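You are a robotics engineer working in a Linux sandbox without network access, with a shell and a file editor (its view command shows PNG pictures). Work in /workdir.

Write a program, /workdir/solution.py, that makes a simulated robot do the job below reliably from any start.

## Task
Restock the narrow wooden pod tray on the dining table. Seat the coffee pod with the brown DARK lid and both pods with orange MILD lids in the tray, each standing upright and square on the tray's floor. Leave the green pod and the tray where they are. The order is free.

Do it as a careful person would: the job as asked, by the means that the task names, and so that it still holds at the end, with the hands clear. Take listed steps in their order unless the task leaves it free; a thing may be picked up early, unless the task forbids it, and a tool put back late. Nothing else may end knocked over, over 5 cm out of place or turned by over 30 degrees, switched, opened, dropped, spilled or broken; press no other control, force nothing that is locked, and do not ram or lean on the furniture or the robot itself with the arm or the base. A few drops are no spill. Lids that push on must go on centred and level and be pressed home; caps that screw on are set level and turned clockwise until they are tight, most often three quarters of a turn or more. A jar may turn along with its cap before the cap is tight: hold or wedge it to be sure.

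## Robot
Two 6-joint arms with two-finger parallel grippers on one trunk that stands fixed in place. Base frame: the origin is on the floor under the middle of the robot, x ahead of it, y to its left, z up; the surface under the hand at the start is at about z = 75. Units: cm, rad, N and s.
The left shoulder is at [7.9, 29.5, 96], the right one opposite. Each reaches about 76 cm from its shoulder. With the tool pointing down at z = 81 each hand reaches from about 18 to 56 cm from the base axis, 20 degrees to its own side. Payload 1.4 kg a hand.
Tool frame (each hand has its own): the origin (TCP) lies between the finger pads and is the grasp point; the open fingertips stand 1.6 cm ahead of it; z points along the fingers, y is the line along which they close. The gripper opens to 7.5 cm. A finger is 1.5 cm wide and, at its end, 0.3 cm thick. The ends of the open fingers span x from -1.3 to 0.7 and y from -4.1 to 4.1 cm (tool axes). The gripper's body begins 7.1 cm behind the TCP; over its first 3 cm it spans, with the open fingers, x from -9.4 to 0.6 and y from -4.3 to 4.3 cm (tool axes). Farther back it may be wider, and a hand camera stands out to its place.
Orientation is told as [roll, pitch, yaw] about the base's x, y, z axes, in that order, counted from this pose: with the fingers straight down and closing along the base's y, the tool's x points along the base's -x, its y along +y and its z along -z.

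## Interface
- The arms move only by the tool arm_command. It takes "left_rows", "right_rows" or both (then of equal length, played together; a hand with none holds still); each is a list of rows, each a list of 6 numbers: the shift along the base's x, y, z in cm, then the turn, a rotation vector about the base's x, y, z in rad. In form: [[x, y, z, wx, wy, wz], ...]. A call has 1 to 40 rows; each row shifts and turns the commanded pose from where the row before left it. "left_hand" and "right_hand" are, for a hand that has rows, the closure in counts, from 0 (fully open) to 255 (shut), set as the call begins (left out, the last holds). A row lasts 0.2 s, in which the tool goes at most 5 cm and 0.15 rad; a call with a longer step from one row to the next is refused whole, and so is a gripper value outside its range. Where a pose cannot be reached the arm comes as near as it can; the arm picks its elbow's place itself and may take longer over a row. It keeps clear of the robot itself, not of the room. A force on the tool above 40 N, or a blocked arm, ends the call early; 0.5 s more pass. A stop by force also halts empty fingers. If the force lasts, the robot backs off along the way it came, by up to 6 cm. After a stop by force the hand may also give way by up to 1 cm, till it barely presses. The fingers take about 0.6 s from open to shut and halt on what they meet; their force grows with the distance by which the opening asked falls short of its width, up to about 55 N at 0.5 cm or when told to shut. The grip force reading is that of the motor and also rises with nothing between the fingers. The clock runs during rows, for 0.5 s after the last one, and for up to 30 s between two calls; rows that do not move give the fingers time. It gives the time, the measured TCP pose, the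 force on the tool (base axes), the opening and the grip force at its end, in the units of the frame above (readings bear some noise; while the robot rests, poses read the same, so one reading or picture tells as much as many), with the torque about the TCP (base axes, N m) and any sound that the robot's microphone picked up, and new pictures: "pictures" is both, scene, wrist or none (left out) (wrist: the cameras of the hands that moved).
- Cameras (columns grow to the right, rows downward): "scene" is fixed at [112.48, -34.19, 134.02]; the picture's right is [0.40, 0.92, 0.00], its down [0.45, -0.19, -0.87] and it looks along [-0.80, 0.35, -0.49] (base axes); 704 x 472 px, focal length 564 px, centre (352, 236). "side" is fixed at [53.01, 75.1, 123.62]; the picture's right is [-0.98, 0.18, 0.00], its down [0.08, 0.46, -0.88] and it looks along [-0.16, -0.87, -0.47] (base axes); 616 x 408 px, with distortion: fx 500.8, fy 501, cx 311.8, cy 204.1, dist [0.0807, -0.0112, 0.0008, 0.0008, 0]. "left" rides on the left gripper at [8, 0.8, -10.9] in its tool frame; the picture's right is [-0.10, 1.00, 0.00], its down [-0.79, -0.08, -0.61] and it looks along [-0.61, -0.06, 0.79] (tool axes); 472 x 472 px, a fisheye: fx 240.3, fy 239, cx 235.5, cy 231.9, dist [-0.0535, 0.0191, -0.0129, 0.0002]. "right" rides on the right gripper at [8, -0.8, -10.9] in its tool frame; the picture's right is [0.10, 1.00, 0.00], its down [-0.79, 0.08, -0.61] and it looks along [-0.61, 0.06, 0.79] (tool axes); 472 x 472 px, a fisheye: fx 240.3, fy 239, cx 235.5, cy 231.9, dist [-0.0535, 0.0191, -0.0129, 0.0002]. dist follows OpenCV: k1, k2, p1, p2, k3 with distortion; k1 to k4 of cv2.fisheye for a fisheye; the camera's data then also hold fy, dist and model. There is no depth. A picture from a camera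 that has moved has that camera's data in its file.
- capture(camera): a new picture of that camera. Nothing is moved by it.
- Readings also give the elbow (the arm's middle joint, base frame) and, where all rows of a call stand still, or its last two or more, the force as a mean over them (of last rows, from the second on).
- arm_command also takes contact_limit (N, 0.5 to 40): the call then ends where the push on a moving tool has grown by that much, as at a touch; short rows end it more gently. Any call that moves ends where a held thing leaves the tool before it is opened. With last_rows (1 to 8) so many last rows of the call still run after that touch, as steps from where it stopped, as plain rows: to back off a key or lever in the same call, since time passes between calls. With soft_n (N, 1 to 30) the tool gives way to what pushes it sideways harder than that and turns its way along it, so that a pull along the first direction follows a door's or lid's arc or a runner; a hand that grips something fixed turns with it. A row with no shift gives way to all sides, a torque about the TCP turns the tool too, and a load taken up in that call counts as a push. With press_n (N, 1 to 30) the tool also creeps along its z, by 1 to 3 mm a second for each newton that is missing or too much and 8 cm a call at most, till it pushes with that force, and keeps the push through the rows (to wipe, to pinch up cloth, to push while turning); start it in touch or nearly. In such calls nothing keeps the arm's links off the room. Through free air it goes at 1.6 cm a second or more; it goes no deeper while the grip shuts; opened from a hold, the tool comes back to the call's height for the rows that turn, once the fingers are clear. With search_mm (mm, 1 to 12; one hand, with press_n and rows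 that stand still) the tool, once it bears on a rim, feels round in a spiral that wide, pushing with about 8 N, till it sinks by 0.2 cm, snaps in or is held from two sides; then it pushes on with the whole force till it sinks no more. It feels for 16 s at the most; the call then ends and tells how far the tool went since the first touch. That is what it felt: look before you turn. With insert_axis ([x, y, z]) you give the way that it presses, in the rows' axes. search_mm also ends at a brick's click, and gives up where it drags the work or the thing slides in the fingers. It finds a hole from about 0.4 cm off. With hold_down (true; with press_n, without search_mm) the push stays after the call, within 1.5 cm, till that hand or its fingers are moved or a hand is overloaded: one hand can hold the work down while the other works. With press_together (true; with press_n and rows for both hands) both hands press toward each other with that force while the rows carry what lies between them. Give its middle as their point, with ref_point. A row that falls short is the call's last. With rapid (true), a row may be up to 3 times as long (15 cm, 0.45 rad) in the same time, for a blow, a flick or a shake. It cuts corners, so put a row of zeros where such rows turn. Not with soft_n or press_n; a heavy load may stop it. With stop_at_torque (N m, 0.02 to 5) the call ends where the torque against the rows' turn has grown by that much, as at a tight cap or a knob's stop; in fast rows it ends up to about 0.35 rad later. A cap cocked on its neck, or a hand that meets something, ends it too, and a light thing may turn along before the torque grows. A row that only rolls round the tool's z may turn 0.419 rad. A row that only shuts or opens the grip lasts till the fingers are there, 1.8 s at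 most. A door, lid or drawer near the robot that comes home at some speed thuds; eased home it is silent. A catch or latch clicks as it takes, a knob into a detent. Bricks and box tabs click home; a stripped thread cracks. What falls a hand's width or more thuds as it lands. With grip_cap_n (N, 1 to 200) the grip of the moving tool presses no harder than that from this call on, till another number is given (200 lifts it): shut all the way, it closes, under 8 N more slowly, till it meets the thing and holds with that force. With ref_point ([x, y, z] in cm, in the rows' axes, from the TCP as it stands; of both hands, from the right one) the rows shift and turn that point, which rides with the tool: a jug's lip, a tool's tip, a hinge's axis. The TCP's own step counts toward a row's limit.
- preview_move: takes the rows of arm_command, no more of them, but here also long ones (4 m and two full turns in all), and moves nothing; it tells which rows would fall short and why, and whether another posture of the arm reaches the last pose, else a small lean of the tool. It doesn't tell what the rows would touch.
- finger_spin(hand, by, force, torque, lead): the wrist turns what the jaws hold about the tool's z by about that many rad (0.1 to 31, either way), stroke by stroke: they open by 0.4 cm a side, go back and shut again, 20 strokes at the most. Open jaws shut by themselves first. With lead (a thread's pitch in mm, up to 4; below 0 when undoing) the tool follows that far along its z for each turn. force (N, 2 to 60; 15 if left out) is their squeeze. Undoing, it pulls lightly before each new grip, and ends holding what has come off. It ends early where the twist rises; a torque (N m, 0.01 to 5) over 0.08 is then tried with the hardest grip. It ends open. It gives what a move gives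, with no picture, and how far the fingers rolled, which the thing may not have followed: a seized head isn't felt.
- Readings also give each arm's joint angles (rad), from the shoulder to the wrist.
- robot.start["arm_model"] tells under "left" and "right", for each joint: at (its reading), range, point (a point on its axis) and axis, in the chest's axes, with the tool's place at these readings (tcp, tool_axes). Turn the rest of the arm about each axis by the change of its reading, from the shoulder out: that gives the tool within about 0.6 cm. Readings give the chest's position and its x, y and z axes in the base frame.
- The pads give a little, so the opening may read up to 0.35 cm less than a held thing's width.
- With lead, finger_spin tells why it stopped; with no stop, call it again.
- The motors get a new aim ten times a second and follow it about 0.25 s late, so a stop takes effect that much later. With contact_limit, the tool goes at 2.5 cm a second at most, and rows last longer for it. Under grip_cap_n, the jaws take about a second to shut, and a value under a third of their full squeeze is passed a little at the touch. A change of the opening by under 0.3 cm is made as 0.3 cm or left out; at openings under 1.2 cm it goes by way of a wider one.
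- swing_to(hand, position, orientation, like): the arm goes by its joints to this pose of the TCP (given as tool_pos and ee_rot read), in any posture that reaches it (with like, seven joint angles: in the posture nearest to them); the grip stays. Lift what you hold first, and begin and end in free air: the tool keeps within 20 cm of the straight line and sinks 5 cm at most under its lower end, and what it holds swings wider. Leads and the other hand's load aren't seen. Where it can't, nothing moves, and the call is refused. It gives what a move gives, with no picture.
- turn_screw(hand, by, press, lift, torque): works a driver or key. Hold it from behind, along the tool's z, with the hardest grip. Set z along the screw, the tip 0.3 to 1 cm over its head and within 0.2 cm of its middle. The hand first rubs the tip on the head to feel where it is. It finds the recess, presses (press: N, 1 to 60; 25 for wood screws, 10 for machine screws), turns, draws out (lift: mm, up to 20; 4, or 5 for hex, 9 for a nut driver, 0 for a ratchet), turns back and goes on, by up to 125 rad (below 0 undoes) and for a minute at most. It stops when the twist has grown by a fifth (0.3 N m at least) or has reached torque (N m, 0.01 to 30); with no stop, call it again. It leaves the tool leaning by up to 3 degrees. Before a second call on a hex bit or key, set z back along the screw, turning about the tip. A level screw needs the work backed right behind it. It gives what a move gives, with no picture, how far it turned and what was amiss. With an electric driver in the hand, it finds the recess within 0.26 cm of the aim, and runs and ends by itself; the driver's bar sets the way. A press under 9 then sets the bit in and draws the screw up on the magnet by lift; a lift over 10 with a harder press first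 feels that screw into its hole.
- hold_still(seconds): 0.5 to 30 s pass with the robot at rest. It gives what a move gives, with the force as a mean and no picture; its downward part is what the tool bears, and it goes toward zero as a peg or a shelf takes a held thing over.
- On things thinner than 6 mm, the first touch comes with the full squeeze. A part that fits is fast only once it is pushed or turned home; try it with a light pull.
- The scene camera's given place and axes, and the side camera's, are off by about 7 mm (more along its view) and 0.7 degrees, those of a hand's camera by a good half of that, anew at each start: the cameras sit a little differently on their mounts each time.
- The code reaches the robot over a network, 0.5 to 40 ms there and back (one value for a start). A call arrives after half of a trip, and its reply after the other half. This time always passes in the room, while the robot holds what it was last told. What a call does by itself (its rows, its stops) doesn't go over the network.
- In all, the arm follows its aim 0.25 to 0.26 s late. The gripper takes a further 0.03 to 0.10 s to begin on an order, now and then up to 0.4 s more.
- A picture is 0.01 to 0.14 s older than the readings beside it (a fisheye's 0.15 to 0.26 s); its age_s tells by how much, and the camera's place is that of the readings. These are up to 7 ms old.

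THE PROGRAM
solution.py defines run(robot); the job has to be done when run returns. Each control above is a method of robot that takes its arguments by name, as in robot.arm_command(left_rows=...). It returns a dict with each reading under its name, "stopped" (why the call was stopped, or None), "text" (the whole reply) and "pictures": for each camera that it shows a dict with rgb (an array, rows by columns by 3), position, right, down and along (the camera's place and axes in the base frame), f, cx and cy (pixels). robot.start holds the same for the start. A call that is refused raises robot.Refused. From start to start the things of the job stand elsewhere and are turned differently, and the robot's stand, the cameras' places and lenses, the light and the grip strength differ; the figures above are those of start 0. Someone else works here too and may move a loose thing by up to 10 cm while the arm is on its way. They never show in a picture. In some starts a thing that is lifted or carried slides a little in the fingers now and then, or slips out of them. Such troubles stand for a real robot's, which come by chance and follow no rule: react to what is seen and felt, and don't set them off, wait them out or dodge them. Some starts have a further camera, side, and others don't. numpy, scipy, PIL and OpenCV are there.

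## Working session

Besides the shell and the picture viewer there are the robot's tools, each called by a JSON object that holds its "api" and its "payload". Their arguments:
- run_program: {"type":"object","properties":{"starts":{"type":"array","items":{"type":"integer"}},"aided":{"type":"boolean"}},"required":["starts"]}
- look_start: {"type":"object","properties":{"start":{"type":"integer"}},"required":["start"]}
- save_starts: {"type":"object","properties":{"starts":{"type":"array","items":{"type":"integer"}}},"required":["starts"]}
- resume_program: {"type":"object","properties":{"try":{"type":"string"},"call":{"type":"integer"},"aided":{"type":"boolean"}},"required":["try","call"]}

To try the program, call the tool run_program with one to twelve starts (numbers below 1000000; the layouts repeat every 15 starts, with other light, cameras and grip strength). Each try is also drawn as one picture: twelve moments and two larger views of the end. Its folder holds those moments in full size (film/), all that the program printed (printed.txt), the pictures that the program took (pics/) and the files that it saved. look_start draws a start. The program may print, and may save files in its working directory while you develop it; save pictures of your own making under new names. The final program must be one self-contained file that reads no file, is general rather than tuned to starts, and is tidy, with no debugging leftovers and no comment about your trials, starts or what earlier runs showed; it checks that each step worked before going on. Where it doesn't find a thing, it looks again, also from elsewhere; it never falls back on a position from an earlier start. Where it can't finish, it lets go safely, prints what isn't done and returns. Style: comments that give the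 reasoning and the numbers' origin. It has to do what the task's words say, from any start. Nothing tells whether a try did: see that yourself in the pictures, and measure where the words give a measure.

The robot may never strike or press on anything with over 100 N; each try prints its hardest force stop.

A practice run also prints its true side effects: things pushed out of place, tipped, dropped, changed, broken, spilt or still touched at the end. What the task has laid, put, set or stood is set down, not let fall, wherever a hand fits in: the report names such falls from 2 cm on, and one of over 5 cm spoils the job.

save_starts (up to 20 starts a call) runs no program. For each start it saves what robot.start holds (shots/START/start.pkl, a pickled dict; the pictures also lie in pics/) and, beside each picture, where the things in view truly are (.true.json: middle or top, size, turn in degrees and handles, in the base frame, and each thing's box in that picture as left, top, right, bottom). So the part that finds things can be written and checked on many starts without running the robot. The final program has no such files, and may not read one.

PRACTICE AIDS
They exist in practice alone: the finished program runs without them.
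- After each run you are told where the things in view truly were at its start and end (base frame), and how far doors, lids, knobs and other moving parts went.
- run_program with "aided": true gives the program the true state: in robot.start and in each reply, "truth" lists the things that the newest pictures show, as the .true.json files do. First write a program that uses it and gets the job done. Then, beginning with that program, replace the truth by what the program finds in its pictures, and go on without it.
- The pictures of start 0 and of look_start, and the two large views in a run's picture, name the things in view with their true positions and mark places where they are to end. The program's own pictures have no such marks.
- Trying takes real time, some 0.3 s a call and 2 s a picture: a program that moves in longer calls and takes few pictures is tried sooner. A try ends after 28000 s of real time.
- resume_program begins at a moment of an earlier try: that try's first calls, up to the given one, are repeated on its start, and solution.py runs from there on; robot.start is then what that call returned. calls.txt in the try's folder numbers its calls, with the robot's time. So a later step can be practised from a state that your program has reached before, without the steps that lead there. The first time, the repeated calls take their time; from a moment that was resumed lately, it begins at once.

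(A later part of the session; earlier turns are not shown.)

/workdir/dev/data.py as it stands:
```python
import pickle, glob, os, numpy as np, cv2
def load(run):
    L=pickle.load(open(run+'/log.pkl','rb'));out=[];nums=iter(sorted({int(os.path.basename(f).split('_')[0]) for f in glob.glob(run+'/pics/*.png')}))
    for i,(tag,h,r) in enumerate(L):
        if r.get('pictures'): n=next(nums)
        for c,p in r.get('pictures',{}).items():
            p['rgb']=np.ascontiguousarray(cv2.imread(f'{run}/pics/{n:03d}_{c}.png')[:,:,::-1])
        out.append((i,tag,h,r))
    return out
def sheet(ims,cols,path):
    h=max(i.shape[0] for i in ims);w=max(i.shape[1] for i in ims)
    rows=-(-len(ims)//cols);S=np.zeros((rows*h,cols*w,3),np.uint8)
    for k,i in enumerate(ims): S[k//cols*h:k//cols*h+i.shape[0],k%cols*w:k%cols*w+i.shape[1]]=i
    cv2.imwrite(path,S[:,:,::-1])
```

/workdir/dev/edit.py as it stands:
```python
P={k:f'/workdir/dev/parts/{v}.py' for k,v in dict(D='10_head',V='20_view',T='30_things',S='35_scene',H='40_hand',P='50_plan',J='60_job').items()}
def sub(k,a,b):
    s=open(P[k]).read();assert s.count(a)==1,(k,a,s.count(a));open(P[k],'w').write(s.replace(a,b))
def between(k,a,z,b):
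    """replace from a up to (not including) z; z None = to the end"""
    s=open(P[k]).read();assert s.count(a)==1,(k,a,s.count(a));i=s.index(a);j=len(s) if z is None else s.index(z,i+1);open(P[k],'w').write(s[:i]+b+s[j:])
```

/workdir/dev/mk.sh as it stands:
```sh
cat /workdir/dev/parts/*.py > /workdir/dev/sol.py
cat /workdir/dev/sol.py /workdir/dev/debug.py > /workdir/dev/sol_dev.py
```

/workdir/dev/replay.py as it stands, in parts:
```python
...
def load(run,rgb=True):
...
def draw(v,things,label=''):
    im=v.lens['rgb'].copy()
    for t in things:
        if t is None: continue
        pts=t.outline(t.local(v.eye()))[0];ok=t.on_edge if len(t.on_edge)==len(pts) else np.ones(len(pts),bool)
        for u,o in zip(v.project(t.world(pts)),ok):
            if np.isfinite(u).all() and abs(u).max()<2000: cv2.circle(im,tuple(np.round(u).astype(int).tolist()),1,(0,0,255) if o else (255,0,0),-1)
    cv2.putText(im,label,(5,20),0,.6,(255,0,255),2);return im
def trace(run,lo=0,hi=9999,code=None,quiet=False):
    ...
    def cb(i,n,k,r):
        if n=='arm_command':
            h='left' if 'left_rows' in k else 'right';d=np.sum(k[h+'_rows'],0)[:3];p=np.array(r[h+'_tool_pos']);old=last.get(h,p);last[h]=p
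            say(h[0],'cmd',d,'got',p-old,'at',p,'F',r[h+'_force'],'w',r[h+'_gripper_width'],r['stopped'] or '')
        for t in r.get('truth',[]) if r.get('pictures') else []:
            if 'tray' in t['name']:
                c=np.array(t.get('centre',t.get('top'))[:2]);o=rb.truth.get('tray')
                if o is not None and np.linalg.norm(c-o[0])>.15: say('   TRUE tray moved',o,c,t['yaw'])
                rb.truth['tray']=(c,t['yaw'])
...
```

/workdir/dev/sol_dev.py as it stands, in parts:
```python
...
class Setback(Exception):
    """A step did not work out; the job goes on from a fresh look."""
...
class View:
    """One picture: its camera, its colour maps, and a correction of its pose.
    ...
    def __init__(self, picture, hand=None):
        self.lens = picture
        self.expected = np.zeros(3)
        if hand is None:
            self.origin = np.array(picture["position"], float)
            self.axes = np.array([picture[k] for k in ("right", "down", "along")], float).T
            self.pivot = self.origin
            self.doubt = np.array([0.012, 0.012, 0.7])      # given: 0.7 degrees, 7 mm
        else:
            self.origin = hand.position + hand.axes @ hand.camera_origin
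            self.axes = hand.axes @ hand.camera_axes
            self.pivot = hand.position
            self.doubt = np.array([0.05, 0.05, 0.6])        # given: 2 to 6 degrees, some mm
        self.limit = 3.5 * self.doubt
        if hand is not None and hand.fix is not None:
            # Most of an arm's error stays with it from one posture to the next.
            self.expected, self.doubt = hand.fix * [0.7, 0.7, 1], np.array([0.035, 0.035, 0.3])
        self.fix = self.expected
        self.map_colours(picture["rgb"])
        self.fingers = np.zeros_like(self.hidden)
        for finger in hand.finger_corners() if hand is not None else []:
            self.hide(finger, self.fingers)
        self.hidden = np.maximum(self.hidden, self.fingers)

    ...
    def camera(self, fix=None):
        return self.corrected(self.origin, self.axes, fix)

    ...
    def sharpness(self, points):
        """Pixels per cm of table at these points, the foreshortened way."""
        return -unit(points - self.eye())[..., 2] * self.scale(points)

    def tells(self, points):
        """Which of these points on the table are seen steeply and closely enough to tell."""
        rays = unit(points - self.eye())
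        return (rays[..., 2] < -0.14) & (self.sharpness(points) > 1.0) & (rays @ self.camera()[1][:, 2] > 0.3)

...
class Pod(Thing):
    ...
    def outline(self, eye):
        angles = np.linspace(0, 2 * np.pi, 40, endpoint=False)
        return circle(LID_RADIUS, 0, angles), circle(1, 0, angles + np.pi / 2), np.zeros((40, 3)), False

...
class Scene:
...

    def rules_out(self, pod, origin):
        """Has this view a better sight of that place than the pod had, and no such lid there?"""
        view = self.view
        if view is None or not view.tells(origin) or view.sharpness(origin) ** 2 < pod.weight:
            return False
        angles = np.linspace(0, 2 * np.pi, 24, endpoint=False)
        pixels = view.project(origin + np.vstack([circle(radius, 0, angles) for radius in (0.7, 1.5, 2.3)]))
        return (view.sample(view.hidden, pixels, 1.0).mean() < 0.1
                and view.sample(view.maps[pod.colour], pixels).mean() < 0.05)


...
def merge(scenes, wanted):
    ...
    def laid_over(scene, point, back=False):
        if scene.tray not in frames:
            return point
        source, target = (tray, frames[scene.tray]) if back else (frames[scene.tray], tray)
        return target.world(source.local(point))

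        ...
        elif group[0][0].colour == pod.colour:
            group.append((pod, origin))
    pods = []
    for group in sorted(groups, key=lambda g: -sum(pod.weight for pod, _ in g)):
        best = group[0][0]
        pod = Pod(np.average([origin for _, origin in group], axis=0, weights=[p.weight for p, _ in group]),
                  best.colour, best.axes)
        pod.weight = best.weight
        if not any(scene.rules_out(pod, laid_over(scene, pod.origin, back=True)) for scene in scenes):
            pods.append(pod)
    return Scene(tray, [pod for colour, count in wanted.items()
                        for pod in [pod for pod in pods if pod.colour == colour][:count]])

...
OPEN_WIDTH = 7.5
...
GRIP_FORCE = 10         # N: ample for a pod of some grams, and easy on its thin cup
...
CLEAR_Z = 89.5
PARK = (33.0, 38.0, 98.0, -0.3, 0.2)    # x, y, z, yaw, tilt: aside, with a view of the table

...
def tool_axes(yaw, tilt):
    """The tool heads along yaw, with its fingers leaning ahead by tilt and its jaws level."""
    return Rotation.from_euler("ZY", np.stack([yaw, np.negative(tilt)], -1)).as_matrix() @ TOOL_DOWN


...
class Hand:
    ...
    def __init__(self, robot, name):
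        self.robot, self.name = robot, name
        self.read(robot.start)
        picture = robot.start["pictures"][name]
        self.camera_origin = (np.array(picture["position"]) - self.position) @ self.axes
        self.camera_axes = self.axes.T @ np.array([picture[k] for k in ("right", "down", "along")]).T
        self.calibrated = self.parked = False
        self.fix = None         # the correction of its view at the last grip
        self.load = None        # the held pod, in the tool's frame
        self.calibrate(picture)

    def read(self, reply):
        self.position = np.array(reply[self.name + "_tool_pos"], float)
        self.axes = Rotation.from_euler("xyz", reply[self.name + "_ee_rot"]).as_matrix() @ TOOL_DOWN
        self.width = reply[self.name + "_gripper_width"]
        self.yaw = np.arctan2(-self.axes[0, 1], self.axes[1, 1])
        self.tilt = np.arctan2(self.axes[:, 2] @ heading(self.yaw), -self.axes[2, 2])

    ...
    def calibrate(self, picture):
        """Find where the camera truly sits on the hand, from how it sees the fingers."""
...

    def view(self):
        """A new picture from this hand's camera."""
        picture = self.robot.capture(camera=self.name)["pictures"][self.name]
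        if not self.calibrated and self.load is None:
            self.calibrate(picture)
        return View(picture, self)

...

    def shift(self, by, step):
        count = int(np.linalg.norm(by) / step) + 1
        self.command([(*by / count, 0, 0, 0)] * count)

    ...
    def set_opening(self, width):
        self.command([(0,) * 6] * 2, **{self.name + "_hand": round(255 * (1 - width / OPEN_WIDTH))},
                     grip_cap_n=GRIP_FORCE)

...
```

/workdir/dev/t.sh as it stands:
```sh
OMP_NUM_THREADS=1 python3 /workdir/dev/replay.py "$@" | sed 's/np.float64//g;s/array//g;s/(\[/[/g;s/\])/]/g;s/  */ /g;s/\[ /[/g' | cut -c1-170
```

```bash
cd /workdir; cat > /tmp/e.py <<'E'
import sys;sys.path.insert(0,'dev')
from edit import *
sub('H','self.calibrated = self.parked = False','self.calibrated = self.parked = self.resting = False')
between('H','    def view(self):','    def shift(self','''    def settle(self):
        """Wait till the arm rests. It swings on after a move, and a picture is up to 0.26 s old."""
        for _ in range(4):
            if self.resting:
                break
            position, axes = self.position, self.axes
            self.read(self.robot.hold_still(seconds=0.5))
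            self.resting = np.abs(self.position - position).max() < 0.1 and np.abs(self.axes - axes).max() < 0.005

    def view(self):
        """A new picture from this hand's camera."""
        self.settle()
        picture = self.robot.capture(camera=self.name)["pictures"][self.name]
        if not self.calibrated and self.load is None:
            self.calibrate(picture)
        return View(picture, self)

    def command(self, rows, **options):
        self.parked = self.resting = False
        rows = np.array(rows, float).tolist()
        for first in range(0, len(rows), 40):
            reply = self.robot.arm_command(**{self.name + "_rows": rows[first:first + 40]}, **options)
            self.read(reply)
            if reply["stopped"]:
                raise Setback(f"the {self.name} arm was stopped ({reply['stopped']})")

    def go(self, position, yaw, tilt, step):
        """Move straight there, at most step cm a row. The yaw runs the way that the wrist's range allows."""
        shift, yaw, tilt = position - self.position, yaw - self.yaw, tilt - self.tilt
        # The soft joints overshoot at a sudden stop, so the speed rises and falls as a sine.
        count = int(np.pi / 2 * max(np.linalg.norm(shift) / step, np.hypot(yaw, tilt) / 0.11)) + 1
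        done = (1 - np.cos(np.linspace(0, np.pi, count + 1))) / 2
        axes = tool_axes(self.yaw + done * yaw, self.tilt + done * tilt)
        turns = Rotation.from_matrix(axes[1:] @ axes[:-1].transpose(0, 2, 1)).as_rotvec()
        # The jaws' own small slant is taken out along the way.
        turns += np.clip(Rotation.from_matrix(axes[0] @ self.axes.T).as_rotvec() / count, -0.02, 0.02)
        self.command([*np.c_[np.diff(done)[:, None] * shift, turns], STILL])

''')
sub('H','''        self.command([(*by / count, 0, 0, 0)] * count)''','''        self.command([(*by / count, 0, 0, 0)] * count + [STILL])''')
sub('H','''        self.command([(0,) * 6] * 2, **{self.name + "_hand": round(255 * (1 - width / OPEN_WIDTH))},
                     grip_cap_n=GRIP_FORCE)''','''        self.command([STILL] * 3, **{self.name + "_hand": round(255 * (1 - width / OPEN_WIDTH))},
                     grip_cap_n=GRIP_FORCE)''')
sub('H','''PARK = (''','''STILL = (0.0,) * 6                      # a row that does not move
PARK = (''')
sub('V','''        self.lens = picture
''','''        self.lens, self.fixed = picture, hand is None
''')
sub('V','''        if hand is None:
            self.origin''','''        if self.fixed:
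            self.origin''')
between('S','    def rules_out','        angles = np.linspace','''    def rules_out(self, pod, origin):
        """Has this view a better sight of that place than the pod had, and no such lid there?"""
        view = self.view
        # A pale link of an arm, in a fixed camera's way, would pass for bare table.
        if view is None or view.fixed or not view.tells(origin) or view.sharpness(origin) ** 2 < pod.weight:
            return False
''')
sub('S','''        if not any(scene.rules_out(pod, laid_over(scene, pod.origin, back=True)) for scene in scenes):''',
'''        if not any(scene.rules_out(pod, laid_over(scene, pod.origin, back=True))
                   for scene in scenes if not any(sighting in scene.pods for sighting, _ in group)):''')
E
python3 /tmp/e.py && sh dev/mk.sh && cp dev/sol_dev.py solution.py && python3 -c "import solution" && sed -i "s/if n=='arm_command':/if n=='hold_still':\n            for h in last:\n                p=np.array(r[h+'_tool_pos'])\n                if np.abs(p-last[h]).max()>.1: say(h[0],'settled by',p-last[h])\n                last[h]=p\n        if n=='arm_command':/; s/cv2.putText(im,label/cv2.putText(im,str(label)/" dev/replay.py
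```

```text
(no output)
```

{"api": "run_program", "payload": {"starts": [30,31,32,33,35,36,37,39,41,42,44,40], "aided": true}}

```text
start 30: the program ran to its end; ended at 185 s after 176 calls; force stops 0; side effects: none; picture: runs/007_start30/film.png
truly, at the start (base frame, cm): dark coffee pod middle [39.2, -18.3, 77.3], turned -20.0 degrees; pod tray top [44.9, 2.5, 75.5], turned -26.0 degrees; mild coffee pod middle [41.5, 21.5, 77.3], turned -37.0 degrees; mild coffee pod middle [62.9, 27.3, 77.3], turned 20.0 degrees; pod tray middle [44.9, 2.5, 76.0], turned -26.0 degrees; decaf coffee pod middle [60.0, -11.8, 77.3], turned 90.0 degrees
truly, at the end (base frame, cm): dark coffee pod middle [38.1, 6.0, 77.8], turned 10.0 degrees; pod tray top [44.9, 2.5, 75.5], turned -26.0 degrees; mild coffee pod middle [44.8, 2.5, 77.8], turned -59.0 degrees; mild coffee pod middle [52.2, -1.4, 77.8], turned -25.0 degrees; decaf coffee pod middle [60.0, -11.8, 77.3], turned 90.0 degrees; pod tray middle [44.9, 2.5, 76.0], turned -26.0 degrees
Done: all three pods stand in the tray.

start 31: the program ran to its end; ended at 171 s after 167 calls; force stops 0; side effects: none; picture: runs/007_start31/film.png
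truly, at the start (base frame, cm): dark coffee pod middle [35.0, -27.9, 77.3], turned 159.0 degrees; pod tray top [44.7, 2.8, 75.5], turned -83.0 degrees; mild coffee pod middle [35.3, 16.8, 77.3], turned 88.0 degrees; mild coffee pod middle [55.7, 13.4, 77.3], turned -61.0 degrees; decaf coffee pod middle [46.7, -18.0, 77.3], turned 90.0 degrees; pod tray middle [44.7, 2.8, 76.0], turned -83.0 degrees
truly, at the end (base frame, cm): dark coffee pod middle [45.9, -5.0, 77.8], turned -179.0 degrees; pod tray top [44.7, 2.8, 75.5], turned -83.0 degrees; mild coffee pod middle [43.8, 10.4, 77.8], turned 81.0 degrees; mild coffee pod middle [44.7, 2.7, 77.8], turned -91.0 degrees; decaf coffee pod middle [46.7, -18.0, 77.3], turned 90.0 degrees; pod tray middle [44.7, 2.8, 76.0], turned -83.0 degrees
Done: all three pods stand in the tray.

start 32: the program ran to its end; ended at 186 s after 183 calls; force stops 0; side effects: none; picture: runs/007_start32/film.png
truly, at the start (base frame, cm): dark coffee pod middle [46.1, -19.3, 77.3], turned -151.0 degrees; pod tray top [49.7, -5.0, 75.5], turned -171.0 degrees; mild coffee pod middle [44.8, 8.6, 77.3], turned -21.0 degrees; mild coffee pod middle [61.1, 8.1, 77.3], turned -127.0 degrees; pod tray middle [49.7, -5.0, 76.0], turned -171.0 degrees
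truly, at the end (base frame, cm): dark coffee pod middle [58.2, -3.2, 77.8], turned -128.0 degrees; pod tray top [49.7, -5.0, 75.5], turned -171.0 degrees; mild coffee pod middle [41.9, -6.3, 77.8], turned -37.0 degrees; mild coffee pod middle [49.8, -5.3, 77.8], turned -126.0 degrees; decaf coffee pod middle [60.0, -23.6, 77.3], turned 90.0 degrees; pod tray middle [49.7, -5.0, 76.0], turned -171.0 degrees
Done: all three pods stand in the tray.

start 33: the program ran to its end; ended at 183 s after 176 calls; force stops 0; side effects: none; picture: runs/007_start33/film.png
truly, at the start (base frame, cm): dark coffee pod middle [32.2, -23.2, 77.3], turned -86.0 degrees; pod tray top [44.1, -2.2, 75.5], turned 157.0 degrees; mild coffee pod middle [42.3, 23.0, 77.3], turned 14.0 degrees; mild coffee pod middle [44.3, 9.7, 77.3], turned -85.0 degrees; decaf coffee pod middle [45.1, -18.0, 77.3], turned 90.0 degrees; pod tray middle [44.1, -2.2, 76.0], turned 157.0 degrees
truly, at the end (base frame, cm): dark coffee pod middle [51.6, -5.3, 77.8], turned -71.0 degrees; pod tray top [44.1, -2.2, 75.5], turned 157.0 degrees; mild coffee pod middle [36.9, 0.9, 77.8], turned -23.0 degrees; mild coffee pod middle [44.3, -2.2, 77.8], turned -92.0 degrees; decaf coffee pod middle [45.1, -18.0, 77.3], turned 90.0 degrees; pod tray middle [44.1, -2.2, 76.0], turned 157.0 degrees
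Done: all three pods stand in the tray.

start 35: the program ran to its end; ended at 213 s after 209 calls; force stops 0; side effects: none; picture: runs/007_start35/film.png
truly, at the start (base frame, cm): dark coffee pod middle [59.7, -31.8, 77.3], turned -43.0 degrees; pod tray top [49.3, -14.5, 75.5], turned 51.0 degrees; mild coffee pod middle [65.1, 13.1, 77.3], turned -134.0 degrees; mild coffee pod middle [65.6, 4.8, 77.3], turned 131.0 degrees; pod tray middle [49.3, -14.5, 76.0], turned 51.0 degrees
truly, at the end (base frame, cm): dark coffee pod middle [49.5, -14.7, 77.8], turned -10.0 degrees; pod tray top [49.3, -14.5, 75.5], turned 51.0 degrees; mild coffee pod middle [53.8, -8.2, 77.8], turned -126.0 degrees; mild coffee pod middle [45.0, -21.3, 77.8], turned 102.0 degrees; pod tray middle [49.3, -14.5, 76.0], turned 51.0 degrees; decaf coffee pod middle [65.2, -23.0, 77.3], turned 90.0 degrees
Setback: the pod has moved
Done: all three pods stand in the tray.

start 36: the program ran to its end; ended at 227 s after 236 calls; force stops 0; side effects: none; picture: runs/007_start36/film.png
truly, at the start (base frame, cm): dark coffee pod middle [25.7, -14.9, 77.3], turned -43.0 degrees; pod tray top [54.4, 5.9, 75.5], turned -96.0 degrees; mild coffee pod middle [36.1, 16.0, 77.3], turned -82.0 degrees; mild coffee pod middle [49.8, 34.8, 77.3], turned -49.0 degrees; decaf coffee pod middle [50.0, -11.5, 77.3], turned 90.0 degrees; pod tray middle [54.4, 5.9, 76.0], turned -96.0 degrees
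truly, at the end (base frame, cm): dark coffee pod middle [53.7, -2.2, 77.8], turned 1.0 degrees; pod tray top [54.4, 5.9, 75.5], turned -96.0 degrees; mild coffee pod middle [54.5, 5.9, 77.8], turned -112.0 degrees; mild coffee pod middle [55.6, 13.7, 77.8], turned -66.0 degrees; decaf coffee pod middle [50.0, -11.5, 77.3], turned 90.0 degrees
Setback: the pod has moved
Setback: the left hand did not settle at its place
Done: all three pods stand in the tray.

start 37: the program ran to its end; ended at 166 s after 171 calls; force stops 0; side effects: none; picture: runs/007_start37/film.png
truly, at the start (base frame, cm): dark coffee pod middle [42.8, -3.8, 77.3], turned -132.0 degrees; pod tray top [58.7, 15.0, 75.5], turned 94.0 degrees; mild coffee pod middle [33.4, 34.1, 77.3], turned -93.0 degrees; mild coffee pod middle [48.9, 17.9, 77.3], turned 47.0 degrees; pod tray middle [58.7, 15.0, 76.0], turned 94.0 degrees; decaf coffee pod middle [55.0, -7.6, 77.3], turned 90.0 degrees
truly, at the end (base frame, cm): dark coffee pod middle [59.7, 7.2, 77.8], turned -110.0 degrees; pod tray top [58.7, 15.0, 75.5], turned 94.0 degrees; mild coffee pod middle [57.9, 22.9, 77.8], turned -115.0 degrees; mild coffee pod middle [59.3, 14.9, 77.8], turned 19.0 degrees; pod tray middle [58.7, 15.0, 76.0], turned 94.0 degrees; decaf coffee pod middle [55.0, -7.6, 77.3], turned 90.0 degrees
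Done: all three pods stand in the tray.

start 39: the program ran to its end; ended at 207 s after 202 calls; force stops 0; side effects: none; picture: runs/007_start39/film.png
truly, at the start (base frame, cm): dark coffee pod middle [41.2, -26.7, 77.3], turned -87.0 degrees; pod tray top [59.6, -3.5, 75.5], turned 76.0 degrees; mild coffee pod middle [35.5, -4.2, 77.3], turned -168.0 degrees; mild coffee pod middle [47.5, 14.8, 77.3], turned -179.0 degrees; pod tray middle [59.6, -3.5, 76.0], turned 76.0 degrees; decaf coffee pod middle [55.0, -29.9, 77.3], turned 90.0 degrees
truly, at the end (base frame, cm): dark coffee pod middle [57.8, -11.1, 77.8], turned -76.0 degrees; pod tray top [59.6, -3.5, 75.5], turned 76.0 degrees; mild coffee pod middle [59.7, -3.3, 77.8], turned -164.0 degrees; mild coffee pod middle [61.9, 3.9, 77.8], turned 167.0 degrees; decaf coffee pod middle [55.0, -29.9, 77.3], turned 90.0 degrees
Setback: the pod has moved
Done: all three pods stand in the tray.

start 41: the program ran to its end; ended at 188 s after 175 calls; force stops 0; side effects: none; picture: runs/007_start41/film.png
truly, at the start (base frame, cm): dark coffee pod middle [26.2, -33.0, 77.3], turned -50.0 degrees; pod tray top [38.9, -14.1, 75.5], turned 5.0 degrees; mild coffee pod middle [41.7, -2.4, 77.3], turned 20.0 degrees; mild coffee pod middle [55.5, 7.9, 77.3], turned 111.0 degrees; pod tray middle [38.9, -14.1, 76.0], turned 5.0 degrees; decaf coffee pod middle [50.0, -32.5, 77.3], turned 90.0 degrees
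truly, at the end (base frame, cm): dark coffee pod middle [38.8, -14.1, 77.8], turned 13.0 degrees; pod tray top [38.9, -14.1, 75.5], turned 5.0 degrees; mild coffee pod middle [46.7, -13.5, 77.8], turned 5.0 degrees; mild coffee pod middle [31.4, -15.0, 77.8], turned 73.0 degrees; decaf coffee pod middle [50.0, -32.5, 77.3], turned 90.0 degrees; pod tray middle [38.9, -14.1, 76.0], turned 5.0 degrees
Done: all three pods stand in the tray.

start 42: the program ran to its end; ended at 180 s after 173 calls; force stops 0; side effects: none; picture: runs/007_start42/film.png
truly, at the start (base frame, cm): dark coffee pod middle [36.4, -18.1, 77.3], turned 76.0 degrees; pod tray top [42.2, -3.7, 75.5], turned 18.0 degrees; mild coffee pod middle [42.0, 9.5, 77.3], turned -147.0 degrees; mild coffee pod middle [56.5, 20.6, 77.3], turned 135.0 degrees; pod tray middle [42.2, -3.7, 76.0], turned 18.0 degrees; decaf coffee pod middle [55.0, -19.4, 77.3], turned 90.0 degrees
truly, at the end (base frame, cm): dark coffee pod middle [34.7, -6.0, 77.8], turned 91.0 degrees; pod tray top [42.2, -3.7, 75.5], turned 18.0 degrees; mild coffee pod middle [42.2, -3.8, 77.8], turned -161.0 degrees; mild coffee pod middle [50.1, -1.3, 77.8], turned 116.0 degrees; decaf coffee pod middle [55.0, -19.4, 77.3], turned 90.0 degrees; pod tray middle [42.2, -3.7, 76.0], turned 18.0 degrees
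Done: all three pods stand in the tray.

start 44: the program ran to its end; ended at 192 s after 181 calls; force stops 0; side effects: pod on the floor; picture: runs/007_start44/film.png
truly, at the start (base frame, cm): dark coffee pod middle [46.5, -29.1, 77.3], turned 109.0 degrees; pod tray top [53.1, 1.0, 75.5], turned 22.0 degrees; mild coffee pod middle [40.3, 17.6, 77.3], turned -53.0 degrees; mild coffee pod middle [57.2, 20.1, 77.3], turned -22.0 degrees; pod tray middle [53.1, 1.0, 76.0], turned 22.0 degrees; decaf coffee pod middle [57.4, -18.0, 77.3], turned 90.0 degrees
truly, at the end (base frame, cm): pod tray top [53.1, 1.0, 75.5], turned 22.0 degrees; mild coffee pod middle [59.3, 3.0, 77.8], turned -60.0 degrees; mild coffee pod middle [51.8, 0.1, 77.8], turned -29.0 degrees; decaf coffee pod middle [57.4, -18.0, 77.3], turned 90.0 degrees
Setback: the right arm was stopped (stopped in row 8 (right hand): the held thing left the tool; the commanded pose is now the measured one)
Not done: 2 of the three pods were seen standing in the tray.

start 40: the program ran to its end; ended at 207 s after 200 calls; force stops 0; side effects: none; picture: runs/007_start40/film.png
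truly, at the start (base frame, cm): dark coffee pod middle [37.3, -17.6, 77.3], turned 21.0 degrees; pod tray top [47.7, -9.1, 75.5], turned 180.0 degrees; mild coffee pod middle [48.4, 14.1, 77.3], turned 155.0 degrees; mild coffee pod middle [66.5, -3.1, 77.3], turned 59.0 degrees; pod tray middle [47.7, -9.1, 76.0], turned 180.0 degrees; decaf coffee pod middle [60.0, -26.5, 77.3], turned 90.0 degrees
truly, at the end (base frame, cm): dark coffee pod middle [47.8, -9.2, 77.8], turned -1.0 degrees; pod tray top [47.7, -9.1, 75.5], turned 180.0 degrees; mild coffee pod middle [39.9, -9.5, 77.8], turned 136.0 degrees; mild coffee pod middle [55.9, -9.4, 77.8], turned 44.0 degrees; decaf coffee pod middle [60.0, -26.5, 77.3], turned 90.0 degrees; pod tray middle [47.7, -9.1, 76.0], turned 180.0 degrees
Setback: the pod has moved
Done: all three pods stand in the tray.
```

```bash
cd /workdir; sh dev/t.sh runs/007_start44 0 300 > /tmp/tr44.txt; grep -n "PRINT" /tmp/tr44.txt; n=$(grep -n "PRINT Setback" /tmp/tr44.txt | head -1 | cut -d: -f1); sed -n "$((n-32)),$((n+30))p" /tmp/tr44.txt
```

```text
130:132 PRINT Setback: the right arm was stopped (stopped in row 8 (right hand): the held thing left the tool; the commanded pose is now the measured one)
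171:181 PRINT Not done: 2 of the three pods were seen standing in the tray.
99 l cmd [0. 0. -0.45] got [0.05 -0.03 -0.33] at [51.52 0.49 79.06] F [-0.5, -0.3, 1.2] w 4.39 
101 fit WholePod [51.52 0.45 80.21] sup 0.90 n 45 lean 0 fix [4.7 -2.65 0.17]
101 fit Tray [53.02 1.35 75. ] sup 1.00 n 66 lean 0 fix [4.74 -2.74 0.15]
102 l cmd [0. 0. -0.45] got [0.17 -0.11 -0.13] at [51.69 0.39 78.92] F [0.0, -0.1, 2.6] w 4.39 
104 fit WholePod [51.67 0.35 80.07] sup 0.92 n 46 lean 1 fix [4.74 -2.74 0.15]
104 fit Tray [53.02 1.35 75. ] sup 1.00 n 66 lean 0 fix [4.74 -2.83 0.15]
105 l cmd [0. 0. 0.44] got [-0.01 -0.02 0.03] at [51.69 0.37 78.95] F [-0.1, -1.2, 2.2] w 4.39 
106 l cmd [0. 0. 0.] got [-0.03 -0.03 -0.01] at [51.66 0.34 78.94] F [-1.6, -0.4, 1.4] w 6.17 
107 l cmd [0. 0. 11.89] got [-0.26 0.27 10.75] at [51.4 0.61 89.69] F [-1.7, 1.8, -1.8] w 6.17 
108 l cmd [0. 0. 0.] got [-0.03 -0.03 0.32] at [51.37 0.58 90.01] F [-4.2, 2.4, -1.4] w 7.49 
113 look 109 fix [0.19 -0.34 -0.62] tray ([54.15, 0.32], 22, (0.97)) w[60.5 2.39] w[47.67 -29.59] w[53.08 -0.44] g[58.58 -18.46]
113 look 110 fix [0.13 -0.02 -0.3 ] tray ([53.32, 1.55], 23, (0.99)) w[59.47 3.59] w[52.02 0.65] w[46.95 -28.94] g[57.78 -17.54]
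113 look 112 fix [4.56 -1.93 0.22] tray ([52.97, 1.08], 27, (1.0)) w[51.73 0.21] w[58.9 3.71] w[49.16 -30.08] g[59.1 -17.66]
113 look 113 fix [-0.14 2.46 -0.04] tray ([53.91, 1.91], 23, (1.0)) w[47.29 -29.04] w[52.84 1.35] g[58.8 -17.46]
113 plan ('right', (0.6), [48.1 , -29.77, 79.6 ], [46.3 , -2.35, 80.1 ], [0., 10., 30., 10.])
114 l cmd [-18.37 37.43 7.99] got [-18.29 37.44 7.75] at [33.08 38.01 97.76] F [1.7, -0.5, -0.4] w 7.49 
115 r cmd [14.98 8.04 -9.02] got [14.77 7.82 -8.86] at [47.81 -30.09 89.19] F [-5.4, -1.1, -0.5] w 7.5 
117 look 117 fix [-1.8 3.99 0.06] tray ([53.31, 1.26], 22, (1.0)) w[46.8 -29.11] w[59.58 3.22] w[51.99 0.42]
117 plan ('right', (0.7), [47.03, -29.21, 79.6 ], [46.13, -1.81, 80.1 ], [0., 15., 30., 15.])
117 fit WholePod [46.9 -29.05 79.6 ] sup 0.81 n 60 lean 0 fix [-1.49 3.47 0.07]
118 fit WholePod [46.84 -29.06 79.6 ] sup 0.84 n 62 lean 0 fix [-1.55 3.78 0.07]
119 r cmd [-1.25 1.01 -4.3 ] got [-1.14 1.2 -4.95] at [46.68 -28.88 84.24] F [4.2, 0.4, -0.1] w 7.5 
121 fit WholePod [46.88 -29.02 79.6 ] sup 0.89 n 66 lean 0 fix [-1.7 3.6 -0.1]
122 r cmd [-0.03 -0.16 -3.79] got [0.26 -0.15 -2.95] at [46.93 -29.03 81.29] F [1.1, 0.9, 1.1] w 7.5 
124 fit WholePod [46.84 -29.17 79.61] sup 0.93 n 69 lean 0 fix [-1.85 3.58 -0.15]
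125 r cmd [-0.29 -0.17 -2.19] got [-0.4 -0.13 -2.02] at [46.52 -29.15 79.26] F [-0.9, -0.2, 1.6] w 7.5 
127 fit WholePod [46.78 -29.27 79.61] sup 0.93 n 69 lean 0 fix [-2. 3.53 -0.15]
128 r cmd [0. 0. 0.] got [-0.06 0.06 -0.22] at [46.46 -29.09 79.03] F [-3.8, 0.0, 1.5] w 4.41 
129 r cmd [0. 0. 12.12] got [-0.31 -0.05 10.96] at [46.15 -29.14 89.99] F [-1.2, 1.0, -1.6] w 4.41 
131 fit WholePod [46.58 -29.12 90.47] sup 0.87 n 47 lean 1 fix [-1.4 2.47 -0.15]
131 plan ('right', (0.8), [46.58, -29.12, 90.47], [46.13, -1.81, 80.1 ], [-150., -40., 30., 15.])
132 r cmd [-0.36 27.13 -0.35] got [0.14 8.63 1.05] at [46.3 -20.51 91.05] F [0.6, 0.7, 0.6] w 2.01 stopped in row 8 (right hand): the held thing left the tool; the comman
132 PRINT Setback: the right arm was stopped (stopped in row 8 (right hand): the held thing left the tool; the commanded pose is now the measured one)
133 r cmd [0. 0. 0.] got [0. 0.01 -0.01] at [46.3 -20.5 91.04] F [0.5, 0.4, -0.1] w 6.17 
134 r cmd [0. 0. 0.] got [0. -0.02 0. ] at [46.3 -20.52 91.04] F [0.0, -1.0, 0.4] w 7.49 
140 look 135 fix [-0.01 -0.01 -0.41] tray ([53.62, 0.03], 22, (1.0)) w[59.92 2.1 ] w[52.45 -0.78] g[57.92 -18.97]
140 look 136 fix [0.23 -0.06 -0.2 ] tray ([53.35, 1.62], 22, (0.94)) w[59.5 3.63]
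140 look 138 fix [3.47 -0.57 0.16] tray ([57.58, 2.54], 28, (1.0))
140 look 140 fix [-2.65 3.37 -0.13] tray ([53.3 , 1.71], 22, (0.99)) w[52.02 0.87] w[59.76 3.72] g[57.81 -17.52]
141 r cmd [-13.3 -17.48 6.96] got [-13.05 -17.54 6.77] at [33.25 -38.06 97.81] F [2.7, 0.6, 0.8] w 7.49 
145 look 142 fix [0.08 -0.03 -0.4 ] tray ([53.65, 0.16], 22, (1.0)) w[52.48 -0.65] w[59.96 2.21] g[58.01 -18.78]
145 look 143 fix [0.22 -0.08 -0.2 ] tray ([53.38, 1.57], 22, (0.94)) w[59.54 3.58]
145 look 145 fix [-0.36 3.06 -0.11] tray ([53.99, 1.42], 23, (1.0)) w[52.84 0.97] g[58.77 -17.82]
146 l cmd [8.91 -24.03 0.18] got [8.96 -24.04 0.32] at [42.05 13.99 98.14] F [-5.5, 2.1, -3.1] w 7.49 
151 l cmd [-9.05 24.01 -0.15] got [-8.97 24.19 -0.39] at [33.08 38.18 97.76] F [3.5, -0.7, 1.9] w 7.49 
151 look 147 fix [0.09 -0.03 -0.41] tray ([53.66, 0.18], 22, (1.0)) w[59.96 2.23] w[52.49 -0.64] g[58.02 -18.75]
151 look 148 fix [0.17 -0.08 -0.26] tray ([53.39, 1.53], 22, (0.99)) w[59.54 3.56] w[52.07 0.65] g[57.84 -17.58]
151 look 150 fix [3.1 -1.8 0.24] tray ([54.08, 2. ], 28, (1.0)) w[59.97 4.73] w[52.81 1.11]
152 r cmd [8.75 24.07 0.19] got [8.5 24.04 0.59] at [41.72 -14.03 98.39] F [-5.7, -3.1, -3.2] w 7.49 
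157 r cmd [-8.72 -23.97 -0.39] got [-8.54 -23.76 -0.74] at [33.18 -37.79 97.65] F [2.1, -0.1, 0.8] w 7.49 
157 look 153 fix [0.12 -0.03 -0.45] tray ([53.67, 0.21], 22, (1.0)) w[59.97 2.27] w[52.51 -0.6 ] g[58.04 -18.7 ]
157 look 154 fix [0.23 -0.06 -0.2 ] tray ([53.35, 1.62], 22, (0.93)) w[59.5 3.64]
157 look 156 fix [-2.79 2.63 -0.12] tray ([53.07, 2.13], 22, (1.0)) w[51.69 1.21] w[59.31 4.1 ] g[57.27 -17.04]
158 l cmd [0.92 -16.18 0.24] got [0.83 -16.05 0.48] at [33.9 22.14 98.23] F [-3.7, 1.6, -1.3] w 7.49 
163 l cmd [-0.91 15.87 -0.24] got [-1.02 15.53 -0.4 ] at [32.89 37.66 97.84] F [2.8, -0.2, 2.1] w 7.49 
163 look 159 fix [0.09 -0.03 -0.41] tray ([53.66, 0.17], 22, (1.0)) w[59.96 2.23] w[52.49 -0.64] g[58.02 -18.76]
163 look 160 fix [0.15 -0.11 -0.28] tray ([53.42, 1.5 ], 22, (1.0)) w[52.1 0.62] w[59.58 3.51] g[57.88 -17.64]
163 look 162 fix [2.17 -1.33 0.2 ] tray ([55.45, 2.81], 28, (1.0)) g[62.23 -15.78]
164 r cmd [0.82 15.79 0.35] got [0.67 15.47 0.61] at [33.84 -22.32 98.25] F [-3.8, -1.8, -2.1] w 7.49 
169 r cmd [-0.84 -15.68 -0.25] got [-0.76 -15.35 -0.38] at [33.08 -37.67 97.87] F [2.7, -0.2, 2.0] w 7.49 
169 look 165 fix [0.08 -0.02 -0.41] tray ([53.63, 0.16], 22, (1.0)) w[59.94 2.21] w[52.47 -0.65] g[57.99 -18.79]
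169 look 166 fix [0.23 -0.06 -0.2 ] tray ([53.36, 1.6 ], 22, (0.94)) w[59.52 3.61]
169 look 168 fix [-1.76 2.11 -0.12] tray ([53.44, 2.09], 22, (1.0)) w[52.13 1.37] g[57.6 -17.29]
```

View /workdir/runs/007_start44/film.png

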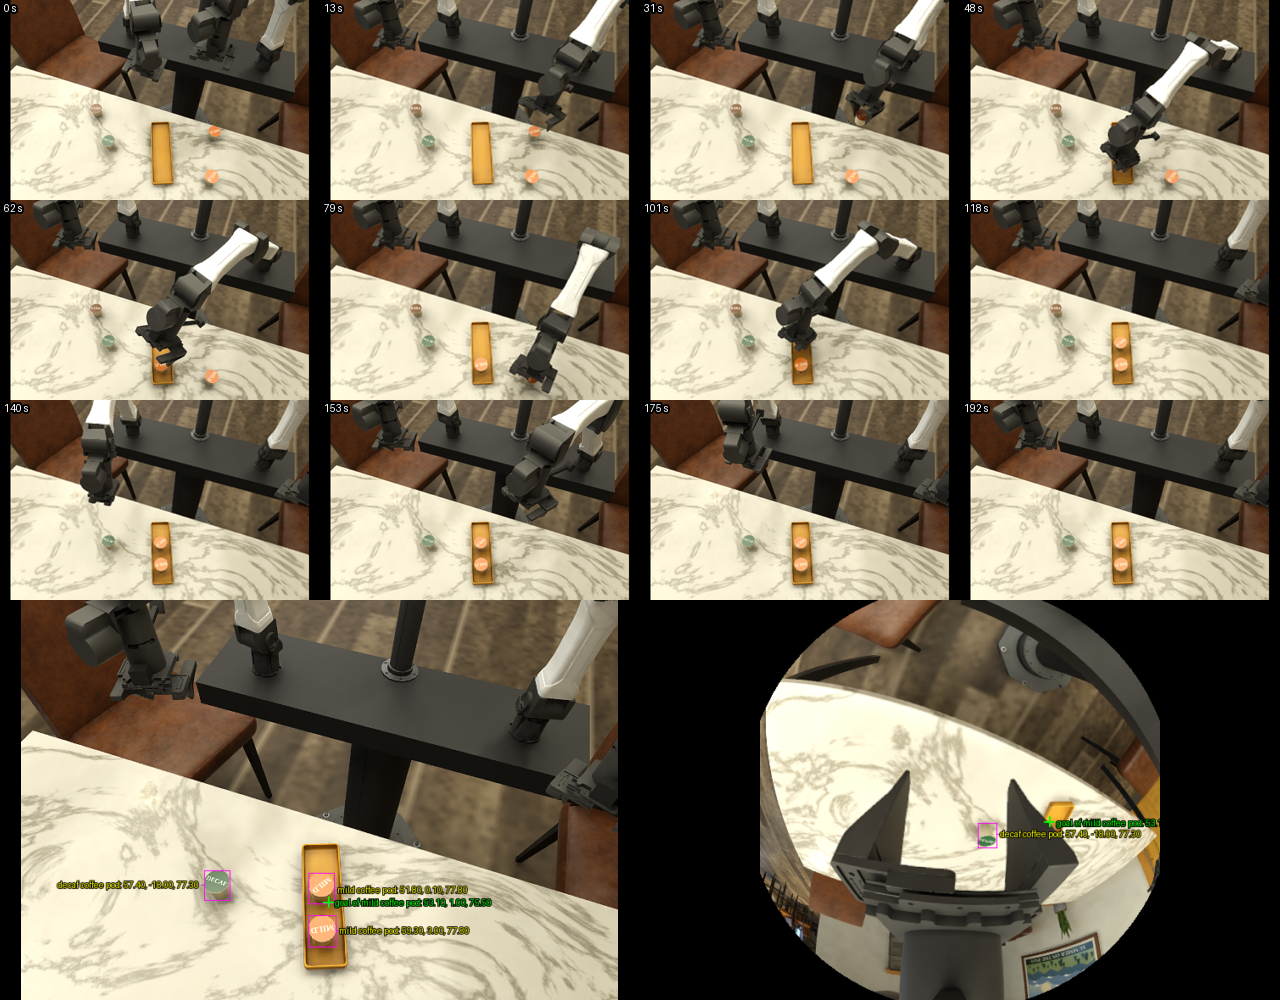

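```bash
cd /workdir; sed -n '125,137p' runs/007_start44/calls.txt | cut -c1-200; cat > /tmp/a.py <<'E'
import sys;sys.path.insert(0,'/workdir/dev')
from replay import *
L=load('runs/007_start44',False)
print(L[131][2]['truth'])
print(L[132][2]['text'])
print(L[129][1]);print(np.round(L[132][1]['right_rows'],2))
for i in (135,136,138,140): print(i,[(t['name'],t.get('centre')) for t in L[i][2]['truth'] if 'dark' in t['name']])
import json;json.dump([L[129][1],L[132][1]],open('/tmp/rows44.json','w'))
E
python3 /tmp/a.py
```

```text
125 129.3 s arm_command
126 130.3 s hold_still
127 130.3 s capture
128 133.5 s arm_command
129 135.6 s arm_command
130 136.6 s hold_still
131 136.6 s capture
132 139.5 s arm_command
133 141.0 s arm_command
134 142.4 s arm_command
135 142.4 s capture
136 142.4 s capture
137 143.5 s hold_still
[{'name': 'dark coffee pod', 'centre': [46.2, -29.0, 88.1], 'size': [4.6, 4.6, 4.6], 'yaw': 109.0, 'tilt': 1, 'foot_top_z': [85.8, 90.5]}, {'name': 'pod tray', 'top': [53.1, 1.0, 75.5], 'size': [22.6, 6.1], 'yaw': 22.0}, {'name': 'mild coffee pod', 'centre': [59.3, 3.0, 77.8], 'size': [4.6, 4.6, 4.6], 'yaw': -60.0, 'tilt': 0, 'foot_top_z': [75.5, 80.1]}, {'name': 'mild coffee pod', 'centre': [51.8, 0.1, 77.8], 'size': [4.6, 4.6, 4.6], 'yaw': -29.0, 'tilt': 0, 'foot_top_z': [75.5, 80.1]}, {'name': 'decaf coffee pod', 'centre': [57.4, -18.0, 77.3], 'size': [4.6, 4.6, 4.6], 'yaw': 90.0, 'tilt': 0, 'foot_top_z': [75.0, 79.6]}, {'name': 'pod tray', 'centre': [53.1, 1.0, 76.0], 'size': [24.0, 7.5, 2.0], 'yaw': 22.0, 'tilt': 0, 'foot_top_z': [75.0, 77.0]}]
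clock: 139.5
left_tool_pos: [33.09, 38.03, 97.82]
left_ee_rot: [0.002, -0.194, -0.298]
left_force: [0.0, -0.9, 1.1]
left_torque: [0.04, 0.0, -0.02]
left_gripper_width: 7.49
left_gripper_force: 0.0
left_joint angles: [-0.267, 0.028, 0.0, 1.787, 1.161, 1.47, -0.557]
left_elbow: [8.6, 30.7, 122.4]
right_tool_pos: [46.3, -20.51, 91.05]
right_ee_rot: [0.004, -0.271, 0.173]
right_force: [0.6, 0.7, 0.6]
right_torque: [-0.01, 0.01, -0.03]
right_gripper_width: 2.01
right_gripper_force: 0.2
right_joint angles: [0.23, 0.485, 0.0, 1.484, 0.902, 1.581, 0.054]
right_elbow: [19.92, -26.7, 119.41]
right joints allow a turn about the tool's z of: [2.094, -2.094]
chest position: [0.01, 0.01, 96.01]
chest axes: [[1.0, 0.0, 0.0], [0.0, 1.0, 0.0], [0.0, 0.0, 1.0]]
heard: thud, thud, thud, thud
stopped in row 8 (right hand): the held thing left the tool; the commanded pose is now the measured one
{'right_rows': [[0.0, 0.0, 1.731658656846678, 0.0, 0.0, 0.0], [0.0, 0.0, 1.731658656846678, 0.0, 0.0, 0.0], [0.0, 0.0, 1.731658656846678, 0.0, 0.0, 0.0], [0.0, 0.0, 1.731658656846678, 0.0, 0.0, 0.0], [0.0, 0.0, 1.731658656846678, 0.0, 0.0, 0.0], [0.0, 0.0, 1.731658656846678, 0.0, 0.0, 0.0], [0.0, 0.0, 1.731658656846678, 0.0, 0.0, 0.0], [0.0, 0.0, 0.0, 0.0, 0.0, 0.0]]}
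[[-0.    0.21 -0.    0.   -0.    0.  ]
 [-0.01  0.61 -0.01  0.   -0.    0.01]
 [-0.01  1.   -0.01  0.   -0.    0.02]
 [-0.02  1.36 -0.02  0.   -0.    0.03]
 [-0.02  1.67 -0.02  0.   -0.    0.03]
 [-0.03  1.94 -0.02  0.   -0.    0.04]
 [-0.03  2.14 -0.03  0.   -0.    0.04]
 [-0.03  2.28 -0.03  0.   -0.    0.04]
 [-0.03  2.36 -0.03  0.   -0.    0.05]
 [-0.03  2.36 -0.03  0.   -0.    0.05]
 [-0.03  2.28 -0.03  0.   -0.    0.04]
 [-0.03  2.14 -0.03  0.   -0.    0.04]
 [-0.03  1.94 -0.02  0.   -0.    0.04]
 [-0.02  1.67 -0.02  0.   -0.    0.03]
 [-0.02  1.36 -0.02  0.   -0.    0.03]
 [-0.01  1.   -0.01  0.   -0.    0.02]
 [-0.01  0.61 -0.01  0.   -0.    0.01]
 [-0.    0.21 -0.    0.   -0.    0.  ]
 [ 0.    0.    0.    0.    0.    0.  ]]
135 [('dark coffee pod', [78.7, 17.8, 2.0])]
136 [('dark coffee pod', [78.7, 17.8, 2.0])]
138 [('dark coffee pod', [78.7, 17.8, 2.0])]
140 []
```

```bash
cd /workdir; python3 - <<'E'
import json
a,b=json.load(open('/tmp/rows44.json'))
open('solution.py','w').write(f'''
import time
def show(robot,n,dt=0.0):
    for i in range(n):
        r=robot.capture(camera="scene")
        print([(t["centre"],t["tilt"]) for t in r["truth"] if "dark" in t["name"]])
        time.sleep(dt)
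def run(robot):
    r=robot.arm_command(right_rows={b["right_rows"]})
    print(r["stopped"],r["right_gripper_width"],[l for l in r["text"].split("\\n") if "heard" in l])
    show(robot,8,0.12)
''')
E
```

```text
(no output)
```

{"api": "resume_program", "payload": {"try": "007_start44", "call": 131, "aided": true}}

```text
start 44: the program ran to its end; ended at 142 s after 9 calls; force stops 0; side effects: pod is still touched; picture: runs/008_start44/film.png
truly, at the start (base frame, cm): dark coffee pod middle [46.5, -29.1, 77.3], turned 109.0 degrees; pod tray top [53.1, 1.0, 75.5], turned 22.0 degrees; mild coffee pod middle [40.3, 17.6, 77.3], turned -53.0 degrees; mild coffee pod middle [57.2, 20.1, 77.3], turned -22.0 degrees; pod tray middle [53.1, 1.0, 76.0], turned 22.0 degrees; decaf coffee pod middle [57.4, -18.0, 77.3], turned 90.0 degrees
truly, at the end (base frame, cm): dark coffee pod middle [46.6, -3.2, 88.8], turned 142.0 degrees; pod tray top [53.1, 1.0, 75.5], turned 22.0 degrees; mild coffee pod middle [59.3, 3.0, 77.8], turned -60.0 degrees; mild coffee pod middle [51.8, 0.1, 77.8], turned -29.0 degrees; pod tray middle [53.1, 1.0, 76.0], turned 22.0 degrees; decaf coffee pod middle [57.4, -18.0, 77.3], turned 90.0 degrees
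None 4.41 []
[([46.6, -3.2, 88.8], 2)]
[([46.6, -3.2, 88.8], 2)]
[([46.6, -3.2, 88.8], 2)]
[([46.6, -3.2, 88.8], 2)]
[([46.6, -3.2, 88.8], 2)]
[([46.6, -3.2, 88.8], 2)]
[([46.6, -3.2, 88.8], 2)]
[([46.6, -3.2, 88.8], 2)]
```

```bash
cd /workdir; cat > /tmp/a.py <<'E'
import sys;sys.path.insert(0,'/workdir/dev')
from replay import *
for run in sorted(glob.glob('runs/00[3567]_*')):
    L=pickle.load(open(run+'/log.pkl','rb'))
    try:
        s=[(i,l) for i,x in enumerate(L) for l in x[2].get('text','').split('\n') if 'heard' in l]
        print(run,s)
    except Exception as e: print(run,'old')
L=load('runs/007_start44',False)
print([(i,L[i][2].get('clock'),L[i][2].get('right_gripper_force')) for i in range(126,138)])
E
python3 /tmp/a.py; cat runs/007_start44/printed.txt; ls runs/007_start44 runs/007_start44/film; cp dev/sol_dev.py solution.py
```

```text
runs/003_start1 []
runs/003_start10 []
runs/003_start11 []
runs/003_start12 []
runs/003_start2 []
runs/003_start3 []
runs/003_start4 []
runs/003_start5 []
runs/003_start6 []
runs/003_start7 []
runs/003_start8 []
runs/003_start9 []
runs/005_start22 []
runs/005_start25 []
runs/006_start19 []
runs/006_start23 []
runs/006_start25 []
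runs/006_start28 []
runs/007_start30 []
runs/007_start31 []
runs/007_start32 []
runs/007_start33 []
runs/007_start35 []
runs/007_start36 []
runs/007_start37 []
runs/007_start39 []
runs/007_start40 []
runs/007_start41 []
runs/007_start42 []
runs/007_start44 [(132, 'heard: thud, thud, thud, thud')]
[(126, 130.3, 0.1), (127, None, None), (128, 133.5, 10.7), (129, 135.6, 10.1), (130, 136.6, 10.2), (131, None, None), (132, 139.5, 0.2), (133, 141.0, 0.0), (134, 142.4, 0.1), (135, None, None), (136, None, None), (137, 143.5, 0.1)]
Setback: the right arm was stopped (stopped in row 8 (right hand): the held thing left the tool; the commanded pose is now the measured one)
Not done: 2 of the three pods were seen standing in the tray.
runs/007_start44:
calls.txt
film
film.png
log.pkl
pics
printed.txt
solution.py

runs/007_start44/film:
00_0s.png
01_13s.png
02_31s.png
03_48s.png
04_62s.png
05_79s.png
06_101s.png
07_118s.png
08_140s.png
09_153s.png
10_175s.png
11_192s.png
```

{"api": "run_program", "payload": {"starts": [44], "aided": true}}

```text
start 44: the program ran to its end; ended at 191 s after 189 calls; force stops 0; side effects: none; picture: runs/009_start44/film.png
truly, at the start (base frame, cm): dark coffee pod middle [46.5, -29.1, 77.3], turned 109.0 degrees; pod tray top [53.1, 1.0, 75.5], turned 22.0 degrees; mild coffee pod middle [40.3, 17.6, 77.3], turned -53.0 degrees; mild coffee pod middle [57.2, 20.1, 77.3], turned -22.0 degrees; pod tray middle [53.1, 1.0, 76.0], turned 22.0 degrees; decaf coffee pod middle [57.4, -18.0, 77.3], turned 90.0 degrees
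truly, at the end (base frame, cm): dark coffee pod middle [45.9, -1.6, 77.8], turned 147.0 degrees; pod tray top [53.1, 1.0, 75.5], turned 22.0 degrees; mild coffee pod middle [58.7, 3.1, 77.8], turned -61.0 degrees; mild coffee pod middle [52.1, 0.1, 77.8], turned -44.0 degrees; decaf coffee pod middle [57.4, -18.0, 77.3], turned 90.0 degrees
Setback: the pod has moved
Done: all three pods stand in the tray.
```

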